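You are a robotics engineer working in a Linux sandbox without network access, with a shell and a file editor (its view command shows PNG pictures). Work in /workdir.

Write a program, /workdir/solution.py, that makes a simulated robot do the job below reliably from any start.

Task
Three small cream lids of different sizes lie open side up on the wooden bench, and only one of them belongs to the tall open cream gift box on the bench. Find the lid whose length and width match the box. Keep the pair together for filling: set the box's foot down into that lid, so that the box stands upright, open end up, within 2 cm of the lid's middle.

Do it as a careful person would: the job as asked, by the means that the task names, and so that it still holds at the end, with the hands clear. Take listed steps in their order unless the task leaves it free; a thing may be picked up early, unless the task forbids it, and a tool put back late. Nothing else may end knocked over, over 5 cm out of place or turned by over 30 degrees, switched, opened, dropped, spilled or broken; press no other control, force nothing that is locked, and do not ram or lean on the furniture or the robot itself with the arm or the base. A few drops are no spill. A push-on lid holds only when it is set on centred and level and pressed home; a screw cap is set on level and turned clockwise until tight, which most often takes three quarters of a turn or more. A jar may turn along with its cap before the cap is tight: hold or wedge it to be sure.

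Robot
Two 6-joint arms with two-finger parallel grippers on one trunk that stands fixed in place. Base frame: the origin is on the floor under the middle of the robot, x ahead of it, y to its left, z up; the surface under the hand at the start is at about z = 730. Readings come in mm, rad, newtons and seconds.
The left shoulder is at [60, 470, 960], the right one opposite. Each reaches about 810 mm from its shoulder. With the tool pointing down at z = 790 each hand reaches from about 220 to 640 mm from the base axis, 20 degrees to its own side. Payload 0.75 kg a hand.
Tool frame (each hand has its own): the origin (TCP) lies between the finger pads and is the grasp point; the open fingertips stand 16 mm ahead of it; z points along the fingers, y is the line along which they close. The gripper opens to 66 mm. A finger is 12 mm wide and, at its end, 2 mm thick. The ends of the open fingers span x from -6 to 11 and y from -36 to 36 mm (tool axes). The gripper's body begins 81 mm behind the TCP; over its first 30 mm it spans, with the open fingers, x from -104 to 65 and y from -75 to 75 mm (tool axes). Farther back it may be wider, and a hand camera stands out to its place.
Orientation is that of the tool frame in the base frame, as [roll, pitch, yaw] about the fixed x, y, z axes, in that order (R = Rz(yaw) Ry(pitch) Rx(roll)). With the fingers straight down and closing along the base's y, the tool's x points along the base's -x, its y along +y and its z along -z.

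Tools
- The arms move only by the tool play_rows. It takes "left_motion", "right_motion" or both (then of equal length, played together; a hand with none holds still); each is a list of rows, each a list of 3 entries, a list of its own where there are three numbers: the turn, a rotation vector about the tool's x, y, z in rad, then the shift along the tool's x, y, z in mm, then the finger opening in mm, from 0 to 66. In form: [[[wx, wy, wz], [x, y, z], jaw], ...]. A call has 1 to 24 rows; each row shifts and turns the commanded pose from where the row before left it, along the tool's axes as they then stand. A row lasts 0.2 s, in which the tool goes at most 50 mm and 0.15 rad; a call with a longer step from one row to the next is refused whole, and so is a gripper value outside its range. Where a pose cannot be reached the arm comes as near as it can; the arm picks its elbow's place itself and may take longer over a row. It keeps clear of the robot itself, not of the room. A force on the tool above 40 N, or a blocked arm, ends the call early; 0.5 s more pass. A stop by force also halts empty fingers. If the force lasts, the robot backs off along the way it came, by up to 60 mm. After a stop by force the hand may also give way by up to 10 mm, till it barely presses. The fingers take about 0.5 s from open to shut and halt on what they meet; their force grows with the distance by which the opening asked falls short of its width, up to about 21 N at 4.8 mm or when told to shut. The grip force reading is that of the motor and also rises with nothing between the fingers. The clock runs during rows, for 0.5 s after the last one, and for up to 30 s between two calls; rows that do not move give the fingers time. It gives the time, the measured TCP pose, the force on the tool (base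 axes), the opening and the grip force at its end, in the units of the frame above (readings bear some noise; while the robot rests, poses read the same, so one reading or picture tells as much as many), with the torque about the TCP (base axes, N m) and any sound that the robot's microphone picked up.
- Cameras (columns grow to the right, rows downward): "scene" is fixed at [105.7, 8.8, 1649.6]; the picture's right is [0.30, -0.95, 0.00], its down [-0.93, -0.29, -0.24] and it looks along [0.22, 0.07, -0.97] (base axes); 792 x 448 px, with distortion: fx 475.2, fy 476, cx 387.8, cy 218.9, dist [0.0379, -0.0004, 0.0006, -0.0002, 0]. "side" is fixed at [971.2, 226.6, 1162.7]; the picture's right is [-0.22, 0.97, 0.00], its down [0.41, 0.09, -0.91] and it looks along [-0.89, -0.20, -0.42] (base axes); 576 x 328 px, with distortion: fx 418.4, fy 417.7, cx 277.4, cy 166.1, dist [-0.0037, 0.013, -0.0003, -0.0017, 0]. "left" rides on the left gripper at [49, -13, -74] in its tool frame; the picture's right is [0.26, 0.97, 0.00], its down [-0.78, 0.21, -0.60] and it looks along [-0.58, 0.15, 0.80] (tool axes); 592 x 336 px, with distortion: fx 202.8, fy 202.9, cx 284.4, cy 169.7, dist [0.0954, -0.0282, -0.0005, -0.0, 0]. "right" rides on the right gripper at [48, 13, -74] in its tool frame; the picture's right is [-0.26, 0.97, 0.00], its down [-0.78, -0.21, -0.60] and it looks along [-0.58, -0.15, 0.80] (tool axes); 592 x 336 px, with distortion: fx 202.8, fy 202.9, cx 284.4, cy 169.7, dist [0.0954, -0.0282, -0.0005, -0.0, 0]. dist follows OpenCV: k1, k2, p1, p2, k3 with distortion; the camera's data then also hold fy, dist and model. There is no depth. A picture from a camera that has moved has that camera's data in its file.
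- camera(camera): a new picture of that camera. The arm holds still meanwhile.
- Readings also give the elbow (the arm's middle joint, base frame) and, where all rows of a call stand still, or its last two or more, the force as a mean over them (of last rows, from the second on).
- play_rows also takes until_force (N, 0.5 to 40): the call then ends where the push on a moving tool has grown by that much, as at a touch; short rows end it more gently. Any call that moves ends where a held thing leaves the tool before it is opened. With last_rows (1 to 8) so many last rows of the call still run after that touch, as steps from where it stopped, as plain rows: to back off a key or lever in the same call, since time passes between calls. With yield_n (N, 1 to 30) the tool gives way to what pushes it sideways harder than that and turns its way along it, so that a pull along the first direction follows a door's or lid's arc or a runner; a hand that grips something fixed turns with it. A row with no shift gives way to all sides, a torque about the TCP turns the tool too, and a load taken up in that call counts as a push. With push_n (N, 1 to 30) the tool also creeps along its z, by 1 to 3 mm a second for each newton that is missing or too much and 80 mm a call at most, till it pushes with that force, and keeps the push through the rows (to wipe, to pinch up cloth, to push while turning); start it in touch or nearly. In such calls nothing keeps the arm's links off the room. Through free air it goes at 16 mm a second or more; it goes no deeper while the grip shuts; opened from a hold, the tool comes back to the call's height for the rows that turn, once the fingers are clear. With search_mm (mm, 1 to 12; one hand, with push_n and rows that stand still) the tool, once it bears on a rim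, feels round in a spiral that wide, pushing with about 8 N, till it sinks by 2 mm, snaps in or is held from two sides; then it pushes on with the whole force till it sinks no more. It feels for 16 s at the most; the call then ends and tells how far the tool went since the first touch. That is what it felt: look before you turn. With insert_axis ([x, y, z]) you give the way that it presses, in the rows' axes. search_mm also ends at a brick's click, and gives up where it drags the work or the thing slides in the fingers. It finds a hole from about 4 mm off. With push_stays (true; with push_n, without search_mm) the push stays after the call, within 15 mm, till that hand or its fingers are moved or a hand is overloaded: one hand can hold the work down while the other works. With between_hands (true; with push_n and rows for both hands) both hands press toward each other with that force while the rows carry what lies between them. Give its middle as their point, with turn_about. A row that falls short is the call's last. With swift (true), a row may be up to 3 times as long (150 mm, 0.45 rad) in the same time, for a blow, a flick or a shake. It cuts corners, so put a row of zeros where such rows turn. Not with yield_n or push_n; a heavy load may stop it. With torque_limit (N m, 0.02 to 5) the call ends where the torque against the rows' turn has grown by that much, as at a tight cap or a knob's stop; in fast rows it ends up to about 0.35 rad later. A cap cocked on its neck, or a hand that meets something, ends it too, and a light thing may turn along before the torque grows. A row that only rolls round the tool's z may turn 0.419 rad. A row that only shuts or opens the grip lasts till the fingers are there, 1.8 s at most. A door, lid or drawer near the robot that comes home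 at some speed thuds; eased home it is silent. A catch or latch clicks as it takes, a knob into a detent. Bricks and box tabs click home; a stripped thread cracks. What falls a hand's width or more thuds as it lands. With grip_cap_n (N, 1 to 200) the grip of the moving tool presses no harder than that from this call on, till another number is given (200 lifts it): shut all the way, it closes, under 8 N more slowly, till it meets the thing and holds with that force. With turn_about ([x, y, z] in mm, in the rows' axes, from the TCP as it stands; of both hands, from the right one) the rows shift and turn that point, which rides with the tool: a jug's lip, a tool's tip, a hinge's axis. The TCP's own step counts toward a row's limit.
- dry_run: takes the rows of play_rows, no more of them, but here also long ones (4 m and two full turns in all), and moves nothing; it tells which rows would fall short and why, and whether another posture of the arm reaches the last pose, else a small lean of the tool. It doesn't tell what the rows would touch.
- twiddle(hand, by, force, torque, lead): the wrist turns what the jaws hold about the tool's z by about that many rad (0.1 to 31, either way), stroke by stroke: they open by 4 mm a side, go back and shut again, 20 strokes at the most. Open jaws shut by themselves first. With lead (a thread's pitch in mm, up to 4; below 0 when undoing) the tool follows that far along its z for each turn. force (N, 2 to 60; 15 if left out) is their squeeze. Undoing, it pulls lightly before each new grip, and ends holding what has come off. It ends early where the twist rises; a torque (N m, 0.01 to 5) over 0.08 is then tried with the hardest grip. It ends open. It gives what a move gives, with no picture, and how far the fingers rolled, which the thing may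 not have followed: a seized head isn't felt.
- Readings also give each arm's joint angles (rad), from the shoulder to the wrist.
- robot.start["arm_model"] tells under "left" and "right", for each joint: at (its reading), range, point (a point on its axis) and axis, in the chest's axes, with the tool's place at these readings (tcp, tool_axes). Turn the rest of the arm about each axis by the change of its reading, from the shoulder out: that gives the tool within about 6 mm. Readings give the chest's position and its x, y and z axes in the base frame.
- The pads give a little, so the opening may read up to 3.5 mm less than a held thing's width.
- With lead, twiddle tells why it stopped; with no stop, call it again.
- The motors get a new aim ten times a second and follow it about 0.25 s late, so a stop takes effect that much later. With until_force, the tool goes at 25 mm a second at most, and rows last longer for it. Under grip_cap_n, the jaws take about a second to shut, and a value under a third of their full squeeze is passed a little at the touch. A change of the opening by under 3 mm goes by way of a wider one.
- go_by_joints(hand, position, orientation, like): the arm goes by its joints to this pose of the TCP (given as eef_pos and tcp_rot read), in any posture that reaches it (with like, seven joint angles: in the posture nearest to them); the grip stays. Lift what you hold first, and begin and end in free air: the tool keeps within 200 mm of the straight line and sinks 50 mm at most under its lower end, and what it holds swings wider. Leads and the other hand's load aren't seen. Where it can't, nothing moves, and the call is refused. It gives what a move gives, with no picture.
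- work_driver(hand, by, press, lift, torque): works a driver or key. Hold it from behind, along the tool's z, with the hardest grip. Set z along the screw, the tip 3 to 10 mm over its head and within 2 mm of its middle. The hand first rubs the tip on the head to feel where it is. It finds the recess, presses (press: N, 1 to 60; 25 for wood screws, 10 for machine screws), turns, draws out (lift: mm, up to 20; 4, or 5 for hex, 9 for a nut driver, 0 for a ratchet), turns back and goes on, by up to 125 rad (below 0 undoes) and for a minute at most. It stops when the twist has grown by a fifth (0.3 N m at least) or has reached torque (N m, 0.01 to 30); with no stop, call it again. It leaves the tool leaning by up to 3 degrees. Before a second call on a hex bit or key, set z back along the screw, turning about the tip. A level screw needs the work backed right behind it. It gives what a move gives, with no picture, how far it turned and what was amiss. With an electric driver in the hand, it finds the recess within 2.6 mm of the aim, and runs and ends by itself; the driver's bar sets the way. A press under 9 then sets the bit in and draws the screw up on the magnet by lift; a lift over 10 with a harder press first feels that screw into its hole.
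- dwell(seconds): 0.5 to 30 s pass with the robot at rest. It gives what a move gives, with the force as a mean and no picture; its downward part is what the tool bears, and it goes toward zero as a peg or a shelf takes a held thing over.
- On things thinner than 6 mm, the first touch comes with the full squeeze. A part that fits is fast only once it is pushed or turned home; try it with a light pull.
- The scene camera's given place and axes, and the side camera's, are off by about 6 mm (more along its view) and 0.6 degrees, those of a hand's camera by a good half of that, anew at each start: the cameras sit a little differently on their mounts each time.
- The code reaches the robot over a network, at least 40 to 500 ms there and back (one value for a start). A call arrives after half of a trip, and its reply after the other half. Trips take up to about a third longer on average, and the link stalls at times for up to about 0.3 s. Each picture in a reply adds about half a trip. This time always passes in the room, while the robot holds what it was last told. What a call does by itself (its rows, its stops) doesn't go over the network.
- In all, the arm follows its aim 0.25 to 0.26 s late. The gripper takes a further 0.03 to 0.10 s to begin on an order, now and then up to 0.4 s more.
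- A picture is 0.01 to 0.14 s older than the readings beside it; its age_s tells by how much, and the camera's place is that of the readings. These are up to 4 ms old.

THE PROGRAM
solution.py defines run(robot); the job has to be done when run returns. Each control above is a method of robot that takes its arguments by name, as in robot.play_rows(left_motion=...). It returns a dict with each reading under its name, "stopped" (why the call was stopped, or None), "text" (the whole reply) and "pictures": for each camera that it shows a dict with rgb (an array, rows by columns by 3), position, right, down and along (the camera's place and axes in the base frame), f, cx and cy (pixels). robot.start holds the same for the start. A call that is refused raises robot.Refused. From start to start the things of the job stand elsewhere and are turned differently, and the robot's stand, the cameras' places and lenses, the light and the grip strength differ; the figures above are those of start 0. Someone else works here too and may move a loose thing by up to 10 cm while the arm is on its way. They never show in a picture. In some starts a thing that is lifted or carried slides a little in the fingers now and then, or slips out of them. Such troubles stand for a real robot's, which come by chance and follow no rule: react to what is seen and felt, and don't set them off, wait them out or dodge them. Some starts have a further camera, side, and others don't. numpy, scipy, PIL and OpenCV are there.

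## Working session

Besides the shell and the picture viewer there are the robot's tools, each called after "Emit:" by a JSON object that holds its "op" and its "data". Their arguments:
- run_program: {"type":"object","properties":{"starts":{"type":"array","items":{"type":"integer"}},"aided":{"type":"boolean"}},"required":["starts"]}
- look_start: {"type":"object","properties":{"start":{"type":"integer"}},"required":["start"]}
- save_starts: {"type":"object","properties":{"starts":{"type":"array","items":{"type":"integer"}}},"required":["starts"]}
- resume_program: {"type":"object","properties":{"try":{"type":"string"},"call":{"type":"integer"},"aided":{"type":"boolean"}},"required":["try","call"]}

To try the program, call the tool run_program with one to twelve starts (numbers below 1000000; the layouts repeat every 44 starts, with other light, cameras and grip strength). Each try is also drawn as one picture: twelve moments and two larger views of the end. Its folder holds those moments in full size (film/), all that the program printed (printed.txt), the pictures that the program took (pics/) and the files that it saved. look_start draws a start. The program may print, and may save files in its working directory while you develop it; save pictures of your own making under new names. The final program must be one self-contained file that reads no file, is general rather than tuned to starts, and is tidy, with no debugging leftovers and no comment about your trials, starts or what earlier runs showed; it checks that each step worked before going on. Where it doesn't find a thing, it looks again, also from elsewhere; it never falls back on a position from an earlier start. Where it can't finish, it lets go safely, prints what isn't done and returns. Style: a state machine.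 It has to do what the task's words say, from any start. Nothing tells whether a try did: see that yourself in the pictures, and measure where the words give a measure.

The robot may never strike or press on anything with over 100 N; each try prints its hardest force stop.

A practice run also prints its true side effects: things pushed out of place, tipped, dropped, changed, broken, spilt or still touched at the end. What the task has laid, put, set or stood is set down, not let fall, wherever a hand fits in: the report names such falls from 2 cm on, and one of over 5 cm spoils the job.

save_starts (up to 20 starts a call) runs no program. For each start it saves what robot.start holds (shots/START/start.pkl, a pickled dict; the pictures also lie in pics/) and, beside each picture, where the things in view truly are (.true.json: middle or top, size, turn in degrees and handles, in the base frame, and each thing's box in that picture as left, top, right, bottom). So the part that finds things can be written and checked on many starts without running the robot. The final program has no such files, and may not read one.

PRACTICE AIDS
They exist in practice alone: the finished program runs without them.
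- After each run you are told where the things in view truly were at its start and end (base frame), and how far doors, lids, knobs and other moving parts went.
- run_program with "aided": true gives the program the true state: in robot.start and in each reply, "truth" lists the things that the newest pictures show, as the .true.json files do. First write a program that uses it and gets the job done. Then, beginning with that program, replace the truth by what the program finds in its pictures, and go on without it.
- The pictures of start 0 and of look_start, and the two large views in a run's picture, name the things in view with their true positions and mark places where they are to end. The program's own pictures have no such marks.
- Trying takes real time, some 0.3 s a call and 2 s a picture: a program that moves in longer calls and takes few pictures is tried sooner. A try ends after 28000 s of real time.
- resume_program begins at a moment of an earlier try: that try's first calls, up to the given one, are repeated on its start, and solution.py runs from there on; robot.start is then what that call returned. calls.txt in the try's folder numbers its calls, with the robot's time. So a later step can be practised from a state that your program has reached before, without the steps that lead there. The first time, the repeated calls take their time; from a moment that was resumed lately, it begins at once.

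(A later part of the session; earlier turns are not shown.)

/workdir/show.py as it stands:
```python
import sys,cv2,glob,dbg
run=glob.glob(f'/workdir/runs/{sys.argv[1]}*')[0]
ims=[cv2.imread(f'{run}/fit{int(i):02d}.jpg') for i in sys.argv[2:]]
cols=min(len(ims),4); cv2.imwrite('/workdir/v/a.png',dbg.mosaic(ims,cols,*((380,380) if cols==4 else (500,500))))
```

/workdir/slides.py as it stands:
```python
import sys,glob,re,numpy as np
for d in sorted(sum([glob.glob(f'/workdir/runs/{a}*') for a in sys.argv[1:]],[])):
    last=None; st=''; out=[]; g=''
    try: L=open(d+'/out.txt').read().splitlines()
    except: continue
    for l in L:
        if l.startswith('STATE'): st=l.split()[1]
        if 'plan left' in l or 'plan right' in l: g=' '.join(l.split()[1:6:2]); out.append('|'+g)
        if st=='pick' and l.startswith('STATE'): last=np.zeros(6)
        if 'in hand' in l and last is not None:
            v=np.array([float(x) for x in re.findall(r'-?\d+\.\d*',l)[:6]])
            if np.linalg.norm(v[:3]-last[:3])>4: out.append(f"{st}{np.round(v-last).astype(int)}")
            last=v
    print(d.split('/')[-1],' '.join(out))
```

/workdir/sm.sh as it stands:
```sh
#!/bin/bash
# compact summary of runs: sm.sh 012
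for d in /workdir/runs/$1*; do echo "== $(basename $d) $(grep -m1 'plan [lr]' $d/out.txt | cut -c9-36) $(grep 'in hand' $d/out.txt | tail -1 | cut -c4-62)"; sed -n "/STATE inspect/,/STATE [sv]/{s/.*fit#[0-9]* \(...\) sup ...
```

Emit:
{"op": "run_program", "data": {"starts": [46], "aided": true}}

```text
start 46: the program ran to its end; ended at 155 s after 65 calls; force stops 0; side effects: none; picture: runs/024_start46/film.png
truly, at the start (base frame, mm): wide gift box middle [371.0, -22.0, 786.0], turned -45.0 degrees; wide gift box lid middle [516.0, -1.0, 741.0], turned 178.0 degrees; slim gift box lid middle [391.0, 164.0, 741.0], turned -45.0 degrees; maroon gift box lid middle [504.0, -133.0, 736.0], turned -45.0 degrees; front left blank near short wall middle [409.0, 277.0, 731.0], turned to 0.0 degrees (shut 0.0, open 90.0); front right blank near short wall middle [524.0, 162.0, 731.0], turned to 0.0 degrees (shut 0.0, open 90.0); box blank middle [453.0, 325.0, 731.0], turned -42.0 degrees; front left blank right long wall middle [497.0, 285.0, 731.0], turned to 0.0 degrees (shut 0.0, open 90.0); front right blank left long wall middle [533.0, 250.0, 731.0], turned to 0.0 degrees (shut 0.0, open 90.0); front left blank left long wall middle [408.0, 365.0, 731.0], turned to 0.0 degrees (shut 0.0, open 90.0); box blank middle [573.0, 205.0, 731.0], turned -49.0 degrees; front left blank far short wall middle [496.0, 374.0, 731.0], turned to 0.0 degrees (shut 0.0, open 90.0); front right blank right long wall middle [612.0, 160.0, 731.0], turned to 0.0 degrees (shut 0.0, open 90.0); batch card middle [304.0, 431.0, 731.0], turned -45.0 degrees; front right blank far short wall middle [622.0, 248.0, 731.0], turned to 0.0 degrees (shut 0.0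, open 90.0); rear right blank near short wall middle [659.0, 296.0, 731.0], turned to 0.0 degrees (shut 0.0, open 90.0)
truly, at the end (base frame, mm): wide gift box middle [531.0, 11.0, 788.0], turned -2.0 degrees; wide gift box lid middle [531.0, 11.0, 741.0], turned 177.0 degrees; batch card middle [304.0, 431.0, 731.0], turned -45.0 degrees; ink pad middle [240.0, 580.0, 738.0], turned -45.0 degrees; bone folder middle [399.0, 520.0, 733.0], turned -37.0 degrees; front left blank left long wall middle [408.0, 365.0, 731.0], turned to 0.0 degrees (shut 0.0, open 90.0); rubber stamp middle [191.0, 672.0, 769.0], turned -45.0 degrees; box blank middle [453.0, 325.0, 731.0], turned -42.0 degrees; front left blank near short wall middle [409.0, 277.0, 731.0], turned to 0.0 degrees (shut 0.0, open 90.0); front left blank far short wall middle [496.0, 374.0, 731.0], turned to 0.0 degrees (shut 0.0, open 90.0); banded bundle of 20 blanks middle [516.0, 615.0, 750.0], turned -43.0 degrees; top bench blank near short wall middle [564.0, 433.0, 735.0], turned to -0.0 degrees (shut 0.0, open 90.0); middle bench blank near short wall middle [562.0, 435.0, 733.0], turned to 0.0 degrees (shut 0.0, open 90.0); front left blank right long wall middle [497.0, 285.0, 731.0], turned to 0.0 degrees (shut 0.0, open 90.0); stay tape reel middle [361.0, 757.0, 739.0], turned -45.0 degrees; top bench blank left long wall middle [564.0, 522.0, 735.0], turned to -0.0 degrees (shut 0.0, open 90.0)
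truly, parts that move: front left blank near short wall turns from 0 (shut) to 90 (open) degrees: 0 at the start, 0 to 0 on the way, 0 at the end; front right blank near short wall turns from 0 (shut) to 90 (open) degrees: 0 at the start, 0 to 0 on the way, 0 at the end; front left blank right long wall turns from 0 (shut) to 90 (open) degrees: 0 at the start, 0 to 0 on the way, 0 at the end; front right blank left long wall turns from 0 (shut) to 90 (open) degrees: 0 at the start, 0 to 0 on the way, 0 at the end; front left blank left long wall turns from 0 (shut) to 90 (open) degrees: 0 at the start, 0 to 0 on the way, 0 at the end; front left blank far short wall turns from 0 (shut) to 90 (open) degrees: 0 at the start, 0 to 0 on the way, 0 at the end; front right blank right long wall turns from 0 (shut) to 90 (open) degrees: 0 at the start, 0 to 0 on the way, 0 at the end; front right blank far short wall turns from 0 (shut) to 90 (open) degrees: 0 at the start, 0 to 0 on the way, 0 at the end
Done: the box stands in its lid.
survey plan approach pick carry tilt measure enter seat release inspect verify
```

```bash
cd /workdir && grep -E "identify|in hand" runs/024_start46/out.txt | cut -c1-150; python3 slides.py 024; echo '{}' > inject.json; rm -rf src_024; cp -r src src_024
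```

```text
   identify [array([375.6, -21.4, 135. ]), array([524.1,   0.6, 177.5])] eye [ 193.7  -95.9 1622.3]
   identify [None, array([518.9, -14.9, 177.5])] eye [ 584.9  671.5 1045.3]
   identify [None, array([519.5,  21.8,   0. ])] eye [ 240.7  247.3 1179.9]
   identify [array([377.6, -15.6, 132.5]), None] eye [ 242.  -245.7 1180.2]
   in hand True [-0.7 -0.5 -0.7] [ 0.2 -0.   0.5] width 42.6
   in hand True [-5.9 -0.5  9. ] [  0.2 -13.8   0.3] width 42.6
   in hand True [-5.9 -0.5  9. ] [  0.2 -13.8   0.3] width 42.6
   in hand True [-10.7  -0.5  13.8] [ -0.3 -25.6   0.6] width 42.7
   in hand True [-10.7  -0.5  13.8] [ -0.3 -25.6   0.6] width 42.7
   in hand True [-10.7  -0.5  13.8] [ -0.3 -25.6   0.6] width 42.7
   in hand True [-10.7  -0.5  13.8] [ -0.3 -25.6   0.6] width 42.7
   identify [array([539.6,  12.6, 177.5]), None] eye [ 193.7  -95.9 1622.3]
024_start46 |left 44.0 30 pick[ -5   0  10   0 -14   0] measure[ -5   0   5   0 -12   0]
```

Emit:
{"op": "run_program", "data": {"starts": [47,48,51,52,53,54,55,56], "aided": true}}

```text
start 47: the program ran to its end; ended at 101 s after 50 calls; force stops 0; side effects: none; picture: runs/025_start47/film.png
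truly, at the start (base frame, mm): wide gift box middle [296.0, 43.0, 786.0], turned -45.0 degrees; wide gift box lid middle [441.0, -17.0, 741.0], turned 144.0 degrees; slim gift box lid middle [285.0, 200.0, 741.0], turned -45.0 degrees; front right blank near short wall middle [418.0, 198.0, 731.0], turned to 0.0 degrees (shut 0.0, open 90.0); box blank middle [467.0, 240.0, 731.0], turned -49.0 degrees; front left blank near short wall middle [303.0, 312.0, 731.0], turned to 0.0 degrees (shut 0.0, open 90.0); front right blank left long wall middle [427.0, 286.0, 731.0], turned to 0.0 degrees (shut 0.0, open 90.0); maroon gift box lid middle [398.0, -97.0, 736.0], turned -45.0 degrees; front right blank right long wall middle [506.0, 195.0, 731.0], turned to 0.0 degrees (shut 0.0, open 90.0); front left blank right long wall middle [391.0, 320.0, 731.0], turned to 0.0 degrees (shut 0.0, open 90.0); box blank middle [346.0, 361.0, 731.0], turned -42.0 degrees; front right blank far short wall middle [516.0, 283.0, 731.0], turned to 0.0 degrees (shut 0.0, open 90.0); taped tray middle [569.0, 124.0, 739.0], turned -41.0 degrees; front left blank left long wall middle [302.0, 401.0, 731.0], turned to 0.0 degrees (shut 0.0, open 90.0); front left blank far short wall middle [390.0, 409.0, 731.0], turned to 0.0 degrees (shut 0.0, open 90.0); rear right blank near short wall middle [553.0, 331.0, 731.0], turned to 0.0 degrees (shut 0.0, open 90.0)
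truly, at the end (base frame, mm): wide gift box middle [448.0, 1.0, 788.0], turned -34.0 degrees; wide gift box lid middle [448.0, 0.0, 741.0], turned 146.0 degrees; bone folder middle [293.0, 555.0, 733.0], turned -37.0 degrees; batch card middle [198.0, 467.0, 731.0], turned -45.0 degrees; front left blank left long wall middle [302.0, 401.0, 731.0], turned to 0.0 degrees (shut 0.0, open 90.0); front left blank far short wall middle [390.0, 409.0, 731.0], turned to 0.0 degrees (shut 0.0, open 90.0); box blank middle [346.0, 361.0, 731.0], turned -42.0 degrees; front left blank near short wall middle [303.0, 312.0, 731.0], turned to 0.0 degrees (shut 0.0, open 90.0); top bench blank near short wall middle [458.0, 469.0, 735.0], turned to -0.0 degrees (shut 0.0, open 90.0); middle bench blank near short wall middle [456.0, 470.0, 733.0], turned to 0.0 degrees (shut 0.0, open 90.0); bottom bench blank near short wall middle [457.0, 469.0, 731.0], turned to 0.0 degrees (shut 0.0, open 90.0); ink pad middle [134.0, 615.0, 738.0], turned -45.0 degrees; banded bundle of 20 blanks middle [410.0, 651.0, 750.0], turned -43.0 degrees; top bench blank left long wall middle [458.0, 557.0, 735.0], turned to -0.0 degrees (shut 0.0, open 90.0); front left blank right long wall middle [391.0, 320.0, 731.0], turned to 0.0 degrees (shut 0.0, open 90.0); box blank middle [502.0, 516.0, 735.0], turned -43.0 degrees
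truly, parts that move: front right blank near short wall turns from 0 (shut) to 90 (open) degrees: 0 at the start, 0 to 0 on the way, 0 at the end; front left blank near short wall turns from 0 (shut) to 90 (open) degrees: 0 at the start, 0 to 0 on the way, 0 at the end; front right blank left long wall turns from 0 (shut) to 90 (open) degrees: 0 at the start, 0 to 0 on the way, 0 at the end; front right blank right long wall turns from 0 (shut) to 90 (open) degrees: 0 at the start, 0 to 0 on the way, 0 at the end; front left blank right long wall turns from 0 (shut) to 90 (open) degrees: 0 at the start, 0 to 0 on the way, 0 at the end; front right blank far short wall turns from 0 (shut) to 90 (open) degrees: 0 at the start, 0 to 0 on the way, 0 at the end; front left blank left long wall turns from 0 (shut) to 90 (open) degrees: 0 at the start, 0 to 0 on the way, 0 at the end; front left blank far short wall turns from 0 (shut) to 90 (open) degrees: 0 at the start, 0 to 0 on the way, 0 at the end
Done: the box stands in its lid.
survey plan approach pick carry tilt measure enter seat release inspect verify

start 48: the program ran to its end; ended at 121 s after 60 calls; force stops 0; side effects: none; picture: runs/025_start48/film.png
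truly, at the start (base frame, mm): wide gift box middle [531.0, 16.0, 786.0], turned -45.0 degrees; wide gift box lid middle [402.0, -2.0, 741.0], turned -134.0 degrees; slim gift box lid middle [320.0, 164.0, 741.0], turned -45.0 degrees; front right blank near short wall middle [453.0, 162.0, 731.0], turned to 0.0 degrees (shut 0.0, open 90.0); front right blank left long wall middle [463.0, 250.0, 731.0], turned to 0.0 degrees (shut 0.0, open 90.0); front left blank near short wall middle [338.0, 277.0, 731.0], turned to 0.0 degrees (shut 0.0, open 90.0); box blank middle [502.0, 205.0, 731.0], turned -49.0 degrees; front left blank right long wall middle [427.0, 285.0, 731.0], turned to 0.0 degrees (shut 0.0, open 90.0); front right blank right long wall middle [541.0, 160.0, 731.0], turned to 0.0 degrees (shut 0.0, open 90.0); box blank middle [382.0, 325.0, 731.0], turned -42.0 degrees; front right blank far short wall middle [551.0, 248.0, 731.0], turned to 0.0 degrees (shut 0.0, open 90.0); front left blank left long wall middle [337.0, 365.0, 731.0], turned to 0.0 degrees (shut 0.0, open 90.0); front left blank far short wall middle [425.0, 374.0, 731.0], turned to 0.0 degrees (shut 0.0, open 90.0); taped tray middle [605.0, 88.0, 739.0], turned -41.0 degrees; rear right blank near short wall middle [588.0, 296.0, 731.0], turned to 0.0 degrees (shut 0.0, open 90.0); maroon gift box lid middle [433.0, -133.0, 736.0], turned -45.0 degrees
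truly, at the end (base frame, mm): wide gift box middle [387.0, -3.0, 788.0], turned -135.0 degrees; wide gift box lid middle [387.0, -3.0, 741.0], turned -135.0 degrees; batch card middle [233.0, 431.0, 731.0], turned -45.0 degrees; bone folder middle [329.0, 520.0, 733.0], turned -37.0 degrees; front left blank left long wall middle [337.0, 365.0, 731.0], turned to 0.0 degrees (shut 0.0, open 90.0); ink pad middle [170.0, 580.0, 738.0], turned -45.0 degrees; front left blank far short wall middle [425.0, 374.0, 731.0], turned to 0.0 degrees (shut 0.0, open 90.0); box blank middle [382.0, 325.0, 731.0], turned -42.0 degrees; banded bundle of 20 blanks middle [445.0, 615.0, 750.0], turned -43.0 degrees; front left blank near short wall middle [338.0, 277.0, 731.0], turned to 0.0 degrees (shut 0.0, open 90.0); rubber stamp middle [120.0, 672.0, 769.0], turned -45.0 degrees; top bench blank near short wall middle [493.0, 433.0, 735.0], turned to -0.0 degrees (shut 0.0, open 90.0); middle bench blank near short wall middle [491.0, 435.0, 733.0], turned to 0.0 degrees (shut 0.0, open 90.0); top bench blank left long wall middle [493.0, 522.0, 735.0], turned to -0.0 degrees (shut 0.0, open 90.0); bottom bench blank near short wall middle [492.0, 434.0, 731.0], turned to 0.0 degrees (shut 0.0, open 90.0); middle bench blank left long wall middle [495.0, 523.0, 733.0], turned to 0.0 degrees (shut 0.0, open 90.0)
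truly, parts that move: front right blank near short wall turns from 0 (shut) to 90 (open) degrees: 0 at the start, 0 to 0 on the way, 0 at the end; front right blank left long wall turns from 0 (shut) to 90 (open) degrees: 0 at the start, 0 to 0 on the way, 0 at the end; front left blank near short wall turns from 0 (shut) to 90 (open) degrees: 0 at the start, 0 to 0 on the way, 0 at the end; front left blank right long wall turns from 0 (shut) to 90 (open) degrees: 0 at the start, 0 to 0 on the way, 0 at the end; front right blank right long wall turns from 0 (shut) to 90 (open) degrees: 0 at the start, 0 to 0 on the way, 0 at the end; front right blank far short wall turns from 0 (shut) to 90 (open) degrees: 0 at the start, 0 to 0 on the way, 0 at the end; front left blank left long wall turns from 0 (shut) to 90 (open) degrees: 0 at the start, 0 to 0 on the way, 0 at the end; front left blank far short wall turns from 0 (shut) to 90 (open) degrees: 0 at the start, 0 to 0 on the way, 0 at the end
Done: the box stands in its lid.
survey plan approach pick carry tilt measure enter seat release inspect verify

start 51: the program ran to its end; ended at 235 s after 91 calls; force stops 0; side effects: none; picture: runs/025_start51/film.png
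truly, at the start (base frame, mm): wide gift box middle [423.0, 75.0, 786.0], turned -45.0 degrees; wide gift box lid middle [583.0, -135.0, 741.0], turned -175.0 degrees; slim gift box lid middle [355.0, 129.0, 741.0], turned -45.0 degrees; front left blank near short wall middle [374.0, 242.0, 731.0], turned to 0.0 degrees (shut 0.0, open 90.0); front right blank near short wall middle [488.0, 127.0, 731.0], turned to 0.0 degrees (shut 0.0, open 90.0); front left blank right long wall middle [462.0, 250.0, 731.0], turned to 0.0 degrees (shut 0.0, open 90.0); box blank middle [417.0, 290.0, 731.0], turned -42.0 degrees; front right blank left long wall middle [498.0, 215.0, 731.0], turned to 0.0 degrees (shut 0.0, open 90.0); front left blank left long wall middle [372.0, 330.0, 731.0], turned to 0.0 degrees (shut 0.0, open 90.0); box blank middle [537.0, 170.0, 731.0], turned -49.0 degrees; front left blank far short wall middle [461.0, 338.0, 731.0], turned to 0.0 degrees (shut 0.0, open 90.0); maroon gift box lid middle [469.0, -168.0, 736.0], turned -45.0 degrees; front right blank right long wall middle [577.0, 125.0, 731.0], turned to 0.0 degrees (shut 0.0, open 90.0); batch card middle [269.0, 396.0, 731.0], turned -45.0 degrees; front right blank far short wall middle [586.0, 213.0, 731.0], turned to 0.0 degrees (shut 0.0, open 90.0); rear right blank near short wall middle [624.0, 261.0, 731.0], turned to 0.0 degrees (shut 0.0, open 90.0)
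truly, at the end (base frame, mm): wide gift box middle [582.0, -155.0, 788.0], turned 0.0 degrees; wide gift box lid middle [582.0, -155.0, 741.0], turned -180.0 degrees; batch card middle [269.0, 396.0, 731.0], turned -45.0 degrees; ink pad middle [205.0, 544.0, 738.0], turned -45.0 degrees; bone folder middle [364.0, 485.0, 733.0], turned -37.0 degrees; front left blank left long wall middle [372.0, 330.0, 731.0], turned to 0.0 degrees (shut 0.0, open 90.0); banded bundle of 20 blanks middle [481.0, 580.0, 750.0], turned -43.0 degrees; front left blank far short wall middle [461.0, 338.0, 731.0], turned to 0.0 degrees (shut 0.0, open 90.0); box blank middle [417.0, 290.0, 731.0], turned -42.0 degrees; front left blank near short wall middle [374.0, 242.0, 731.0], turned to 0.0 degrees (shut 0.0, open 90.0); top bench blank left long wall middle [529.0, 487.0, 735.0], turned to -0.0 degrees (shut 0.0, open 90.0); top bench blank near short wall middle [528.0, 398.0, 735.0], turned to -0.0 degrees (shut 0.0, open 90.0); middle bench blank near short wall middle [527.0, 400.0, 733.0], turned to 0.0 degrees (shut 0.0, open 90.0); front left blank right long wall middle [462.0, 250.0, 731.0], turned to 0.0 degrees (shut 0.0, open 90.0); box blank middle [573.0, 446.0, 735.0], turned -43.0 degrees
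truly, parts that move: front left blank near short wall turns from 0 (shut) to 90 (open) degrees: 0 at the start, 0 to 0 on the way, 0 at the end; front right blank near short wall turns from 0 (shut) to 90 (open) degrees: 0 at the start, 0 to 0 on the way, 0 at the end; front left blank right long wall turns from 0 (shut) to 90 (open) degrees: 0 at the start, 0 to 0 on the way, 0 at the end; front right blank left long wall turns from 0 (shut) to 90 (open) degrees: 0 at the start, 0 to 0 on the way, 0 at the end; front left blank left long wall turns from 0 (shut) to 90 (open) degrees: 0 at the start, 0 to 0 on the way, 0 at the end; front left blank far short wall turns from 0 (shut) to 90 (open) degrees: 0 at the start, 0 to 0 on the way, 0 at the end; front right blank right long wall turns from 0 (shut) to 90 (open) degrees: 0 at the start, 0 to 0 on the way, 0 at the end; front right blank far short wall turns from 0 (shut) to 90 (open) degrees: 0 at the start, 0 to 0 on the way, 0 at the end
Done: the box stands in its lid.
survey plan approach pick carry tilt measure enter seat lift_out tilt measure enter seat release inspect verify

start 52: the program ran to its end; ended at 101 s after 52 calls; force stops 0; side effects: none; picture: runs/025_start52/film.png
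truly, at the start (base frame, mm): wide gift box middle [409.0, 52.0, 786.0], turned -45.0 degrees; wide gift box lid middle [604.0, -98.0, 741.0], turned 115.0 degrees; maroon gift box lid middle [433.0, -133.0, 736.0], turned -45.0 degrees; slim gift box lid middle [320.0, 164.0, 741.0], turned -45.0 degrees; front right blank near short wall middle [453.0, 162.0, 731.0], turned to 0.0 degrees (shut 0.0, open 90.0); front left blank near short wall middle [338.0, 277.0, 731.0], turned to 0.0 degrees (shut 0.0, open 90.0); front right blank left long wall middle [463.0, 250.0, 731.0], turned to 0.0 degrees (shut 0.0, open 90.0); front left blank right long wall middle [427.0, 285.0, 731.0], turned to 0.0 degrees (shut 0.0, open 90.0); box blank middle [502.0, 205.0, 731.0], turned -49.0 degrees; box blank middle [382.0, 325.0, 731.0], turned -42.0 degrees; front right blank right long wall middle [541.0, 160.0, 731.0], turned to 0.0 degrees (shut 0.0, open 90.0); front left blank left long wall middle [337.0, 365.0, 731.0], turned to 0.0 degrees (shut 0.0, open 90.0)
truly, at the end (base frame, mm): wide gift box middle [593.0, -88.0, 788.0], turned -65.0 degrees; wide gift box lid middle [593.0, -88.0, 741.0], turned 115.0 degrees; batch card middle [233.0, 431.0, 731.0], turned -45.0 degrees; bone folder middle [329.0, 520.0, 733.0], turned -37.0 degrees; front left blank left long wall middle [337.0, 365.0, 731.0], turned to 0.0 degrees (shut 0.0, open 90.0); front left blank far short wall middle [425.0, 374.0, 731.0], turned to 0.0 degrees (shut 0.0, open 90.0); box blank middle [382.0, 325.0, 731.0], turned -42.0 degrees; banded bundle of 20 blanks middle [445.0, 615.0, 750.0], turned -43.0 degrees; front left blank near short wall middle [338.0, 277.0, 731.0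], turned to 0.0 degrees (shut 0.0, open 90.0); top bench blank near short wall middle [493.0, 433.0, 735.0], turned to -0.0 degrees (shut 0.0, open 90.0); middle bench blank near short wall middle [491.0, 435.0, 733.0], turned to 0.0 degrees (shut 0.0, open 90.0); top bench blank left long wall middle [493.0, 522.0, 735.0], turned to -0.0 degrees (shut 0.0, open 90.0); front left blank right long wall middle [427.0, 285.0, 731.0], turned to 0.0 degrees (shut 0.0, open 90.0); box blank middle [537.0, 481.0, 735.0], turned -43.0 degrees; front right blank left long wall middle [463.0, 250.0, 731.0], turned to 0.0 degrees (shut 0.0, open 90.0); slim gift box lid middle [320.0, 164.0, 741.0], turned -45.0 degrees
truly, parts that move: front right blank near short wall turns from 0 (shut) to 90 (open) degrees: 0 at the start, 0 to 0 on the way, 0 at the end; front left blank near short wall turns from 0 (shut) to 90 (open) degrees: 0 at the start, 0 to 0 on the way, 0 at the end; front right blank left long wall turns from 0 (shut) to 90 (open) degrees: 0 at the start, 0 to 0 on the way, 0 at the end; front left blank right long wall turns from 0 (shut) to 90 (open) degrees: 0 at the start, 0 to 0 on the way, 0 at the end; front right blank right long wall turns from 0 (shut) to 90 (open) degrees: 0 at the start, 0 to 0 on the way, 0 at the end; front left blank left long wall turns from 0 (shut) to 90 (open) degrees: 0 at the start, 0 to 0 on the way, 0 at the end; front left blank far short wall turns from 0 (shut) to 90 (open) degrees: 0 at the start, 0 to 0 on the way, 0 at the end; top bench blank near short wall turns from 0 (shut) to 90 (open) degrees: -0 at the start, -0 to -0 on the way, -0 at the end
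Done: the box stands in its lid.
survey plan approach pick carry tilt measure enter seat release inspect verify

start 53: the program ran to its end; ended at 113 s after 54 calls; force stops 0; side effects: none; picture: runs/025_start53/film.png
truly, at the start (base frame, mm): wide gift box middle [408.0, -32.0, 786.0], turned -45.0 degrees; wide gift box lid middle [610.0, -116.0, 741.0], turned -61.0 degrees; slim gift box lid middle [391.0, 164.0, 741.0], turned -45.0 degrees; maroon gift box lid middle [504.0, -133.0, 736.0], turned -45.0 degrees; front right blank near short wall middle [524.0, 162.0, 731.0], turned to 0.0 degrees (shut 0.0, open 90.0); front left blank near short wall middle [409.0, 277.0, 731.0], turned to 0.0 degrees (shut 0.0, open 90.0); front right blank left long wall middle [533.0, 250.0, 731.0], turned to 0.0 degrees (shut 0.0, open 90.0); box blank middle [573.0, 205.0, 731.0], turned -49.0 degrees; box blank middle [453.0, 325.0, 731.0], turned -42.0 degrees; front right blank right long wall middle [612.0, 160.0, 731.0], turned to 0.0 degrees (shut 0.0, open 90.0); front left blank left long wall middle [408.0, 365.0, 731.0], turned to 0.0 degrees (shut 0.0, open 90.0); taped tray middle [675.0, 88.0, 739.0], turned -41.0 degrees; front right blank far short wall middle [622.0, 248.0, 731.0], turned to 0.0 degrees (shut 0.0, open 90.0); front left blank far short wall middle [496.0, 374.0, 731.0], turned to 0.0 degrees (shut 0.0, open 90.0); batch card middle [304.0, 431.0, 731.0], turned -45.0 degrees
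truly, at the end (base frame, mm): wide gift box middle [596.0, -109.0, 788.0], turned -61.0 degrees; wide gift box lid middle [596.0, -110.0, 741.0], turned -61.0 degrees; batch card middle [304.0, 431.0, 731.0], turned -45.0 degrees; ink pad middle [240.0, 580.0, 738.0], turned -45.0 degrees; bone folder middle [399.0, 520.0, 733.0], turned -37.0 degrees; front left blank left long wall middle [408.0, 365.0, 731.0], turned to 0.0 degrees (shut 0.0, open 90.0); box blank middle [453.0, 325.0, 731.0], turned -42.0 degrees; front left blank near short wall middle [409.0, 277.0, 731.0], turned to 0.0 degrees (shut 0.0, open 90.0); front left blank far short wall middle [496.0, 374.0, 731.0], turned to 0.0 degrees (shut 0.0, open 90.0); banded bundle of 20 blanks middle [516.0, 615.0, 750.0], turned -43.0 degrees; top bench blank near short wall middle [564.0, 433.0, 735.0], turned to -0.0 degrees (shut 0.0, open 90.0); middle bench blank near short wall middle [562.0, 435.0, 733.0], turned to 0.0 degrees (shut 0.0, open 90.0); front left blank right long wall middle [497.0, 285.0, 731.0], turned to 0.0 degrees (shut 0.0, open 90.0); top bench blank left long wall middle [564.0, 522.0, 735.0], turned to -0.0 degrees (shut 0.0, open 90.0); bottom bench blank near short wall middle [563.0, 434.0, 731.0], turned to 0.0 degrees (shut 0.0, open 90.0)
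truly, parts that move: front right blank near short wall turns from 0 (shut) to 90 (open) degrees: 0 at the start, 0 to 0 on the way, 0 at the end; front left blank near short wall turns from 0 (shut) to 90 (open) degrees: 0 at the start, 0 to 0 on the way, 0 at the end; front right blank left long wall turns from 0 (shut) to 90 (open) degrees: 0 at the start, 0 to 0 on the way, 0 at the end; front right blank right long wall turns from 0 (shut) to 90 (open) degrees: 0 at the start, 0 to 0 on the way, 0 at the end; front left blank left long wall turns from 0 (shut) to 90 (open) degrees: 0 at the start, 0 to 0 on the way, 0 at the end; front right blank far short wall turns from 0 (shut) to 90 (open) degrees: 0 at the start, 0 to 0 on the way, 0 at the end; front left blank far short wall turns from 0 (shut) to 90 (open) degrees: 0 at the start, 0 to 0 on the way, 0 at the end; top bench blank near short wall turns from 0 (shut) to 90 (open) degrees: -0 at the start, -0 to -0 on the way, -0 at the end
Done: the box stands in its lid.
survey plan approach pick carry tilt measure enter seat release inspect verify

start 54: the program ran to its end; ended at 119 s after 54 calls; force stops 0; side effects: none; picture: runs/025_start54/film.png
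truly, at the start (base frame, mm): wide gift box middle [467.0, 132.0, 786.0], turned -45.0 degrees; wide gift box lid middle [559.0, 19.0, 741.0], turned -76.0 degrees; slim gift box lid middle [355.0, 200.0, 741.0], turned -45.0 degrees; front left blank near short wall middle [374.0, 312.0, 731.0], turned to 0.0 degrees (shut 0.0, open 90.0); front right blank near short wall middle [488.0, 198.0, 731.0], turned to 0.0 degrees (shut 0.0, open 90.0); front left blank right long wall middle [462.0, 321.0, 731.0], turned to 0.0 degrees (shut 0.0, open 90.0); front right blank left long wall middle [498.0, 286.0, 731.0], turned to 0.0 degrees (shut 0.0, open 90.0); box blank middle [417.0, 361.0, 731.0], turned -42.0 degrees; box blank middle [537.0, 241.0, 731.0], turned -49.0 degrees; front left blank left long wall middle [372.0, 401.0, 731.0], turned to 0.0 degrees (shut 0.0, open 90.0); front right blank right long wall middle [577.0, 195.0, 731.0], turned to 0.0 degrees (shut 0.0, open 90.0); front left blank far short wall middle [461.0, 409.0, 731.0], turned to 0.0 degrees (shut 0.0, open 90.0); front right blank far short wall middle [586.0, 283.0, 731.0], turned to 0.0 degrees (shut 0.0, open 90.0); maroon gift box lid middle [468.0, -97.0, 736.0], turned -45.0 degrees; batch card middle [269.0, 467.0, 731.0], turned -45.0 degrees; taped tray middle [640.0, 124.0, 739.0], turned -41.0 degrees
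truly, at the end (base frame, mm): wide gift box middle [550.0, 0.0, 788.0], turned -77.0 degrees; wide gift box lid middle [550.0, 1.0, 741.0], turned -77.0 degrees; batch card middle [269.0, 467.0, 731.0], turned -45.0 degrees; bone folder middle [364.0, 555.0, 733.0], turned -37.0 degrees; front left blank left long wall middle [372.0, 401.0, 731.0], turned to 0.0 degrees (shut 0.0, open 90.0); ink pad middle [205.0, 615.0, 738.0], turned -45.0 degrees; box blank middle [417.0, 361.0, 731.0], turned -42.0 degrees; front left blank near short wall middle [374.0, 312.0, 731.0], turned to 0.0 degrees (shut 0.0, open 90.0); front left blank far short wall middle [461.0, 409.0, 731.0], turned to 0.0 degrees (shut 0.0, open 90.0); rubber stamp middle [155.0, 707.0, 769.0], turned -45.0 degrees; front left blank right long wall middle [462.0, 321.0, 731.0], turned to 0.0 degrees (shut 0.0, open 90.0); top bench blank near short wall middle [528.0, 469.0, 735.0], turned to -0.0 degrees (shut 0.0, open 90.0); middle bench blank near short wall middle [527.0, 470.0, 733.0], turned to 0.0 degrees (shut 0.0, open 90.0); banded bundle of 20 blanks middle [481.0, 651.0, 750.0], turned -43.0 degrees; bottom bench blank near short wall middle [527.0, 470.0, 731.0], turned to 0.0 degrees (shut 0.0, open 90.0); top bench blank left long wall middle [529.0, 557.0, 735.0], turned to -0.0 degrees (shut 0.0, open 90.0)
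truly, parts that move: front left blank near short wall turns from 0 (shut) to 90 (open) degrees: 0 at the start, 0 to 0 on the way, 0 at the end; front right blank near short wall turns from 0 (shut) to 90 (open) degrees: 0 at the start, 0 to 0 on the way, 0 at the end; front left blank right long wall turns from 0 (shut) to 90 (open) degrees: 0 at the start, 0 to 0 on the way, 0 at the end; front right blank left long wall turns from 0 (shut) to 90 (open) degrees: 0 at the start, 0 to 0 on the way, 0 at the end; front left blank left long wall turns from 0 (shut) to 90 (open) degrees: 0 at the start, 0 to 0 on the way, 0 at the end; front right blank right long wall turns from 0 (shut) to 90 (open) degrees: 0 at the start, 0 to 0 on the way, 0 at the end; front left blank far short wall turns from 0 (shut) to 90 (open) degrees: 0 at the start, 0 to 0 on the way, 0 at the end; front right blank far short wall turns from 0 (shut) to 90 (open) degrees: 0 at the start, 0 to 0 on the way, 0 at the end
Done: the box stands in its lid.
survey plan approach pick carry tilt measure enter seat release inspect verify

start 55: the program ran to its end; ended at 132 s after 64 calls; force stops 0; side effects: none; picture: runs/025_start55/film.png
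truly, at the start (base frame, mm): wide gift box middle [424.0, 76.0, 786.0], turned -45.0 degrees; wide gift box lid middle [631.0, -136.0, 741.0], turned 77.0 degrees; slim gift box lid middle [391.0, 164.0, 741.0], turned -45.0 degrees; front left blank near short wall middle [409.0, 277.0, 731.0], turned to 0.0 degrees (shut 0.0, open 90.0); maroon gift box lid middle [504.0, -133.0, 736.0], turned -45.0 degrees; front right blank near short wall middle [524.0, 162.0, 731.0], turned to 0.0 degrees (shut 0.0, open 90.0); front left blank right long wall middle [497.0, 285.0, 731.0], turned to 0.0 degrees (shut 0.0, open 90.0); box blank middle [453.0, 325.0, 731.0], turned -42.0 degrees; front right blank left long wall middle [533.0, 250.0, 731.0], turned to 0.0 degrees (shut 0.0, open 90.0); front left blank left long wall middle [408.0, 365.0, 731.0], turned to 0.0 degrees (shut 0.0, open 90.0); box blank middle [573.0, 205.0, 731.0], turned -49.0 degrees; front right blank right long wall middle [612.0, 160.0, 731.0], turned to 0.0 degrees (shut 0.0, open 90.0); front left blank far short wall middle [496.0, 374.0, 731.0], turned to 0.0 degrees (shut 0.0, open 90.0); batch card middle [304.0, 431.0, 731.0], turned -45.0 degrees; front right blank far short wall middle [622.0, 248.0, 731.0], turned to 0.0 degrees (shut 0.0, open 90.0); taped tray middle [675.0, 88.0, 739.0], turned -41.0 degrees
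truly, at the end (base frame, mm): wide gift box middle [613.0, -136.0, 788.0], turned -102.0 degrees; wide gift box lid middle [613.0, -137.0, 741.0], turned 78.0 degrees; batch card middle [304.0, 431.0, 731.0], turned -45.0 degrees; ink pad middle [240.0, 580.0, 738.0], turned -45.0 degrees; bone folder middle [399.0, 520.0, 733.0], turned -37.0 degrees; front left blank left long wall middle [408.0, 365.0, 731.0], turned to 0.0 degrees (shut 0.0, open 90.0); rubber stamp middle [191.0, 672.0, 769.0], turned -45.0 degrees; box blank middle [453.0, 325.0, 731.0], turned -42.0 degrees; front left blank near short wall middle [409.0, 277.0, 731.0], turned to 0.0 degrees (shut 0.0, open 90.0); front left blank far short wall middle [496.0, 374.0, 731.0], turned to 0.0 degrees (shut 0.0, open 90.0); banded bundle of 20 blanks middle [516.0, 615.0, 750.0], turned -43.0 degrees; stay tape reel middle [361.0, 757.0, 739.0], turned -45.0 degrees; top bench blank near short wall middle [564.0, 433.0, 735.0], turned to -0.0 degrees (shut 0.0, open 90.0); middle bench blank near short wall middle [562.0, 435.0, 733.0], turned to 0.0 degrees (shut 0.0, open 90.0); front left blank right long wall middle [497.0, 285.0, 731.0], turned to 0.0 degrees (shut 0.0, open 90.0); top bench blank left long wall middle [564.0, 522.0, 735.0], turned to -0.0 degrees (shut 0.0, open 90.0)
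truly, parts that move: front left blank near short wall turns from 0 (shut) to 90 (open) degrees: 0 at the start, 0 to 0 on the way, 0 at the end; front right blank near short wall turns from 0 (shut) to 90 (open) degrees: 0 at the start, 0 to 0 on the way, 0 at the end; front left blank right long wall turns from 0 (shut) to 90 (open) degrees: 0 at the start, 0 to 0 on the way, 0 at the end; front right blank left long wall turns from 0 (shut) to 90 (open) degrees: 0 at the start, 0 to 0 on the way, 0 at the end; front left blank left long wall turns from 0 (shut) to 90 (open) degrees: 0 at the start, 0 to 0 on the way, 0 at the end; front right blank right long wall turns from 0 (shut) to 90 (open) degrees: 0 at the start, 0 to 0 on the way, 0 at the end; front left blank far short wall turns from 0 (shut) to 90 (open) degrees: 0 at the start, 0 to 0 on the way, 0 at the end; front right blank far short wall turns from 0 (shut) to 90 (open) degrees: 0 at the start, 0 to 0 on the way, 0 at the end
Done: the box stands in its lid.
survey plan approach survey plan approach pick carry tilt measure enter seat release inspect verify

start 56: the program ran to its end; ended at 102 s after 51 calls; force stops 0; side effects: none; picture: runs/025_start56/film.png
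truly, at the start (base frame, mm): wide gift box middle [310.0, 33.0, 786.0], turned -45.0 degrees; wide gift box lid middle [445.0, 32.0, 741.0], turned 16.0 degrees; slim gift box lid middle [320.0, 165.0, 741.0], turned -45.0 degrees; front left blank near short wall middle [338.0, 277.0, 731.0], turned to 0.0 degrees (shut 0.0, open 90.0); front left blank right long wall middle [426.0, 285.0, 731.0], turned to 0.0 degrees (shut 0.0, open 90.0); front right blank near short wall middle [453.0, 163.0, 731.0], turned to 0.0 degrees (shut 0.0, open 90.0); front right blank left long wall middle [463.0, 251.0, 731.0], turned to 0.0 degrees (shut 0.0, open 90.0); box blank middle [382.0, 325.0, 731.0], turned -42.0 degrees; maroon gift box lid middle [433.0, -132.0, 736.0], turned -45.0 degrees; box blank middle [502.0, 205.0, 731.0], turned -49.0 degrees; front left blank left long wall middle [337.0, 366.0, 731.0], turned to 0.0 degrees (shut 0.0, open 90.0); front left blank far short wall middle [425.0, 374.0, 731.0], turned to 0.0 degrees (shut 0.0, open 90.0); front right blank right long wall middle [541.0, 160.0, 731.0], turned to 0.0 degrees (shut 0.0, open 90.0); front right blank far short wall middle [551.0, 248.0, 731.0], turned to 0.0 degrees (shut 0.0, open 90.0); rear right blank near short wall middle [588.0, 296.0, 731.0], turned to 0.0 degrees (shut 0.0, open 90.0); batch card middle [233.0, 431.0, 731.0], turned -45.0 degrees
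truly, at the end (base frame, mm): wide gift box middle [430.0, 33.0, 788.0], turned 15.0 degrees; wide gift box lid middle [431.0, 33.0, 741.0], turned 15.0 degrees; batch card middle [233.0, 431.0, 731.0], turned -45.0 degrees; bone folder middle [328.0, 520.0, 733.0], turned -37.0 degrees; front left blank left long wall middle [337.0, 366.0, 731.0], turned to 0.0 degrees (shut 0.0, open 90.0); ink pad middle [169.0, 580.0, 738.0], turned -45.0 degrees; box blank middle [382.0, 325.0, 731.0], turned -42.0 degrees; front left blank far short wall middle [425.0, 374.0, 731.0], turned to 0.0 degrees (shut 0.0, open 90.0); front left blank near short wall middle [338.0, 277.0, 731.0], turned to 0.0 degrees (shut 0.0, open 90.0); banded bundle of 20 blanks middle [445.0, 615.0, 750.0], turned -43.0 degrees; top bench blank near short wall middle [493.0, 433.0, 735.0], turned to -0.0 degrees (shut 0.0, open 90.0); middle bench blank near short wall middle [491.0, 435.0, 733.0], turned to 0.0 degrees (shut 0.0, open 90.0); bottom bench blank near short wall middle [492.0, 434.0, 731.0], turned to 0.0 degrees (shut 0.0, open 90.0); top bench blank left long wall middle [493.0, 522.0, 735.0], turned to -0.0 degrees (shut 0.0, open 90.0); rubber stamp middle [120.0, 672.0, 769.0], turned -45.0 degrees; front left blank right long wall middle [426.0, 285.0, 731.0], turned to 0.0 degrees (shut 0.0, open 90.0)
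truly, parts that move: front left blank near short wall turns from 0 (shut) to 90 (open) degrees: 0 at the start, 0 to 0 on the way, 0 at the end; front left blank right long wall turns from 0 (shut) to 90 (open) degrees: 0 at the start, 0 to 0 on the way, 0 at the end; front right blank near short wall turns from 0 (shut) to 90 (open) degrees: 0 at the start, 0 to 0 on the way, 0 at the end; front right blank left long wall turns from 0 (shut) to 90 (open) degrees: 0 at the start, 0 to 0 on the way, 0 at the end; front left blank left long wall turns from 0 (shut) to 90 (open) degrees: 0 at the start, 0 to 0 on the way, 0 at the end; front left blank far short wall turns from 0 (shut) to 90 (open) degrees: 0 at the start, 0 to 0 on the way, 0 at the end; front right blank right long wall turns from 0 (shut) to 90 (open) degrees: 0 at the start, 0 to 0 on the way, 0 at the end; front right blank far short wall turns from 0 (shut) to 90 (open) degrees: 0 at the start, 0 to 0 on the way, 0 at the end
Done: the box stands in its lid.
survey plan approach pick carry tilt measure enter seat release inspect verify
```

```bash
cd /workdir && ./sm.sh 025; python3 slides.py 025; sed -n '/STATE plan/,/STATE survey/p' runs/025_start55/out.txt | head -20| cut -c1-150; sed -n '/STATE measure/,/STATE tilt/p' runs/025_start51/out.txt | head -50 | cut -c1-150
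```

```text
== 025_start47 left width 44.0 lean 20 [ 0. in hand True [ 0.2 -0.1  1.2] [0.2 0.  0.2] width 42.9
measure enter inset [-0.3 11. ] depth -19.2 rpy [-19.4 -9.5 0.6] ERR [-0.8 1.3 0.3] m3.3/61
seat release inset [ -9.3 -11.3] depth 24.1 rpy [-0. -0.2 -0. ] 
INSPECT box 0.82 37
INSPECT lid 0.99 23
== 025_start48 left width 44.0 lean 30 [ 0. in hand True [ 1.3 -1.5  0.2] [-0.1  0.4 -0.4] width 42.8
measure enter inset [19.9 6.1] depth -20.5 rpy [18.2 13.2 0. ] ERR [-0.9 1.4 -0.3] m2.5/39
seat release inset [-12.1 -7.8] depth 18.0 rpy [ 0.5 -0.7 0. ] 
INSPECT box 0.77 44
INSPECT lid 0.69 23
== 025_start51 right width 2.0 lean 30 [-43 in hand True [-0.1  2.  -2.4] [ 0.4 -0.9 -1.1] width 1.7
measure enter inset [9.7 3.3] depth -24.1 rpy [16.6 -7.2 0.3] ERR [ 0. -0.5 0.6] m2.9/38
in hand False [-0.1 2. -2.9] [ 0.1 -0. -0.8] width 2.6
seat lift_out inset [-5.5 -6.4] depth 19.0 rpy [ 0.4 -1.4 1. ] 
TE lift_out the box did not go down into the lid
measure enter inset [ 8.5 16.5] depth -20.6 rpy [20. -9.4 0.3] ERR [ 0.4 -1.2 -0.3] m0.1/46
seat release inset [ -7.5 -10.5] depth 21.6 rpy [ 0.1 0.2 -0. ] 
INSPECT box 0.64 33
INSPECT lid 0.23 8
INSPECT box 0.65 47
INSPECT lid 0.37 12
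INSPECT box 0.76 39
INSPECT lid 0.76 17
== 025_start52 right width 2.0 lean 25 [-43 in hand True [ 0.7 -1.   0.8] [0.2 0.  1.3] width 0.8
measure enter inset [16.3 4.3] depth -22.0 rpy [-18.8 12. 0.9] ERR [-0.4 -0.2 0.5] m1.7/70
seat release inset [-10.9 -8.4] depth 20.9 rpy [-0.1 0. -0.1] 
INSPECT box 0.81 49
INSPECT lid 0.83 21
== 025_start53 right width 2.0 lean 30 [-43 in hand True [-0.1  0.9  1. ] [-1.2  1.1  0.6] width 1.0
measure enter inset [17.4 8.8] depth -21.0 rpy [ 16.1 -12.8 -2.5] ERR [ 2. -2.6 -2.2] m9.4/47
seat release inset [-7.7 -6.1] depth 19.8 rpy [ 0.4 -1.2 -0.7] 
INSPECT box 0.82 33
INSPECT lid 0.63 13
== 025_start54 left width 44.0 lean 30 [-12 in hand True [ 0.3 -1.   0.8] [0.4 0.3 1.4] width 42.9
measure enter inset [15.8 14.6] depth -38.5 rpy [19.7 11.3 3.6] ERR [-0.9 0.1 -0.3] m1.9/28
seat release inset [-12.2 -9.6] depth 20.6 rpy [ 0.2 -0.2 -0.3] 
INSPECT box 0.71 42
INSPECT lid 0.67 22
== 025_start55 right width 2.0 lean 25 [-43 in hand True [0.2 2.2 1.8] [-2.3 -0.1 -0. ] width 0.8
sight False off grasp [-1.5 9.3 45.2] err [22.6 5.2 -1.8] [5.6 3.7 1.8]
TE survey the box was not where it had been seen
measure enter inset [ 3.8 18.4] depth -23.7 rpy [-21.4 -13.5 -1.7] ERR [-0.5 -0.4 0.1] m0.8/41
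seat release inset [-8.4 -7.5] depth 20.6 rpy [-0.5 -0.3 0.1] 
INSPECT box 0.73 52
INSPECT lid 0.66 20
== 025_start56 left width 44.0 lean 20 [ 0. in hand True [-1.4 -0.8 -0.8] [0.2 0.1 0.1] width 42.6
measure enter inset [8.7 6.7] depth -24.1 rpy [-19.5 -10.5 1.6] ERR [-0.5 1.5 -0.2] m3.5/30
seat release inset [-9.6 -8.3] depth 21.5 rpy [-0.1 -0. -0.3] 
INSPECT box 0.72 39
INSPECT lid 0.89 28
025_start47 |left 44.0 20
025_start48 |left 44.0 30
025_start51 |right 2.0 30
025_start52 |right 2.0 25
025_start53 |right 2.0 30
025_start54 |left 44.0 30
025_start55 |right 2.0 25 |right 2.0 25
025_start56 |left 44.0 20
STATE plan call 3 
   plan right width 2.0 lean 25 [-43.5  -6.5 102. ] box [411.6  64.2] 135 lid [ 621.7 -147.3] 78
STATE approach call 3 
   fit#0 box sup 0.96 n 38 d [-10.6 -21.   -3.2] [-5.6 -3.7 -1.8]
   sight True off grasp [-12.   -1.4  69. ] err [22.6  5.2 -1.8] [5.6 3.7 1.8]
   fit#1 box sup 0.47 n 32 d [ 1.5 13.9 -4.3] [4.6 0.1 2.6]
   sight False off grasp [-1.5  9.3 45.2] err [22.6  5.2 -1.8] [5.6 3.7 1.8]
STATE survey call 8 the box was not where it had been seen
STATE plan call 13 
   plan right width 2.0 lean 25 [-43.5  -6.5 102. ] box [412.1  64.7] 135 lid [ 621.  -147.2] 78
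STATE approach call 13 
   fit#2 box sup 0.92 n 63 d [17.1 16.8 -0.9] [-0.5 -3.8  1.2]
   sight True off grasp [-7.8 33.9 69.4] err [ -6.9 -18.7  -0.4] [ 0.5  3.8 -1.2]
   fit#3 box sup 0.85 n 60 d [1.2 0.1 1.1] [-0.1 -0.9 -0.4]
   sight True off grasp [-0.3  9.1 42.8] err [ -5.7 -19.   -1.9] [ 0.7  4.6 -0.8]
   fit#4 box sup 0.84 n 62 d [-0.1  0.3  0.1] [0.2 0.2 0.1]
   sight True off grasp [-0.9  6.2 30.4] err [ -6.  -18.8  -1.9] [ 0.5  4.5 -0.8]
   fit#5 box sup 0.85 n 44 d [3.3 2.3 0.8] [ 1.3 -1.4 -0.6]
   sight True off grasp [ 1.8 -0.5 -1.9] err [ -6.7 -18.6  -2.9] [-0.8  5.8 -0.3]
STATE pick call 22 
STATE measure call 30 
   truth@33 box [ 585 -149  843] 5 t19 f47; box lid [ 583 -135  741] -175 t0 f0;
   fit#7 box sup 0.74 n 60 d [-0.  -0.2 -0.3] [ 0.  -0.  -0.1]
   in hand True [-0.1  2.  -2.9] [ 0.1 -0.  -0.8] width 0.7
   fit#8 lid sup 0.81 n 40 d [-9.8 22.5 -8.6] [ 4.7 -2.1 -3.1]
   fit#9 box sup 0.73 n 65 d [-3.3 -7.5 -3.9] [-1.9  3.8 -0.1]
   sight [ 53.6 -62.2 -57.1] eye dist 256
   truth@38 box [ 585 -149  842] 5 t18 f46; box lid [ 583 -135  741] -175 t0 f0;
   fit#10 box sup 0.75 n 59 d [-0.  -0.3 -0.1] [ 0.1 -0.1 -0.1]
   in hand True [-0.1  2.  -2.9] [ 0.1 -0.  -0.8] width 0.7
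   truth@40 box [ 585 -149  841] 5 t18 f46; box lid [ 583 -135  741] -175 t0 f0;
   fit#11 lid sup 0.93 n 31 d [ 1.3 -6.3 15.3] [-2.5 -1.4 -0.9]
   fit#12 box sup 0.93 n 68 d [-2.8 -7.7 -3.9] [-3.6  4.  -0.8]
   sight [ -3.4 -83.9 -54.2] eye dist 285
   triangulate miss 2.9 angle 38
   measure enter call 40 inset [9.7 3.3] depth -24.1 rpy [16.6 -7.2  0.3] ERR [ 0.  -0.5  0.6]
STATE enter call 40 
   lead_to True call 42 inset [9.9 9.7] depth -10.4 rpy [ 18.6 -10.    0.2] 
   truth@43 box [ 582 -145  830] 6 t22 f32; box lid [ 583 -135  741] -175 t0 f0;
   fit#13 box sup 0.79 n 61 d [ 0.1 -0.1 -0.2] [ 0.   0.  -0.1]
   in hand True [-0.1  2.  -2.9] [ 0.1 -0.  -0.8] width 0.7
   lead_to True call 45 inset [ 8.1 11.1] depth 7.5 rpy [ 19.3 -10.5  -0.1] 
STATE seat call 45 
   truth@49 box [ 580 -145  799] 3 t11 f5; box lid [ 586 -144  743] -176 t2 f0;
   fit#14 box sup 0.47 n 32 d [  4.9   1.6 -10.6] [-0.5  4.6  0.8]
   in hand False [-0.1  2.  -2.9] [ 0.1 -0.  -0.8] width 2.6
   seat lift_out call 50 inset [-5.5 -6.4] depth 19.0 rpy [ 0.4 -1.4  1. ] 
STATE lift_out call 50 the box did not go down into the lid
   truth@52 box [ 576 -143  837] 5 t3 f48; box lid [ 580 -143  741] -175 t0 f0;
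   fit#15 box sup 0.86 n 69 d [ 0.8  0.4 -0.6] [-0.3  0.6  0. ]
   in hand True [-0.1  2.  -2.9] [ 0.1 -0.  -0.8] width 1.3
STATE tilt call 53 
STATE measure call 55 
   truth@58 box [ 577 -147  843] 5 t22 f45; box lid [ 580 -143  741] -175 t0 f0;
   fit#16 box sup 0.78 n 62 d [ 0.7  0.5 -0.6] [-0.3  0.5  0.1]
   in hand True [-0.1  2.  -2.9] [ 0.1 -0.  -0.8] width 1.3
   truth@60 box [ 577 -147  842] 5 t22 f45; box lid [ 580 -143  741] -175 t0 f0;
   fit#17 lid sup 0.88 n 35 d [ 6.6 -9.9  3.7] [-1.  -1.6  1.2]
   fit#18 box sup 0.74 n 61 d [ 2.8  7.4 -3.9] [1.2 0.9 0.3]
   sight [ 52.3 -64.1 -56.2] eye dist 259
   truth@63 box [ 577 -147  840] 5 t21 f43; box lid [ 580 -143  741] -175 t0 f0;
   fit#19 box sup 0.77 n 61 d [ 0.7  0.4 -0.6] [-0.2  0.5  0.1]
   in hand True [-0.1  2.  -2.9] [ 0.1 -0.  -0.8] width 1.3
   fit#20 lid sup 0.90 n 41 d [ 6.   2.4 -8.2] [ 0.5 -0.8  2.9]
   fit#21 box sup 0.87 n 49 d [ 3.   7.7 -3.8] [1.3 0.7 0.3]
   sight [-19.8 -81.6 -54.3] eye dist 291
   triangulate miss 0.1 angle 46
   measure enter call 65 inset [ 8.5 16.5] depth -20.6 rpy [20.  -9.4  0.3] ERR [ 0.4 -1.2 -0.3]
STATE enter call 65 
   lead_to True call 66 inset [ 8.8 10.5] depth -7.6 rpy [ 18.9 -10.2  -0. ] 
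```

```bash
cd /workdir && python3 show.py 025_start55 0 1 2
```

```text
(no output)
```

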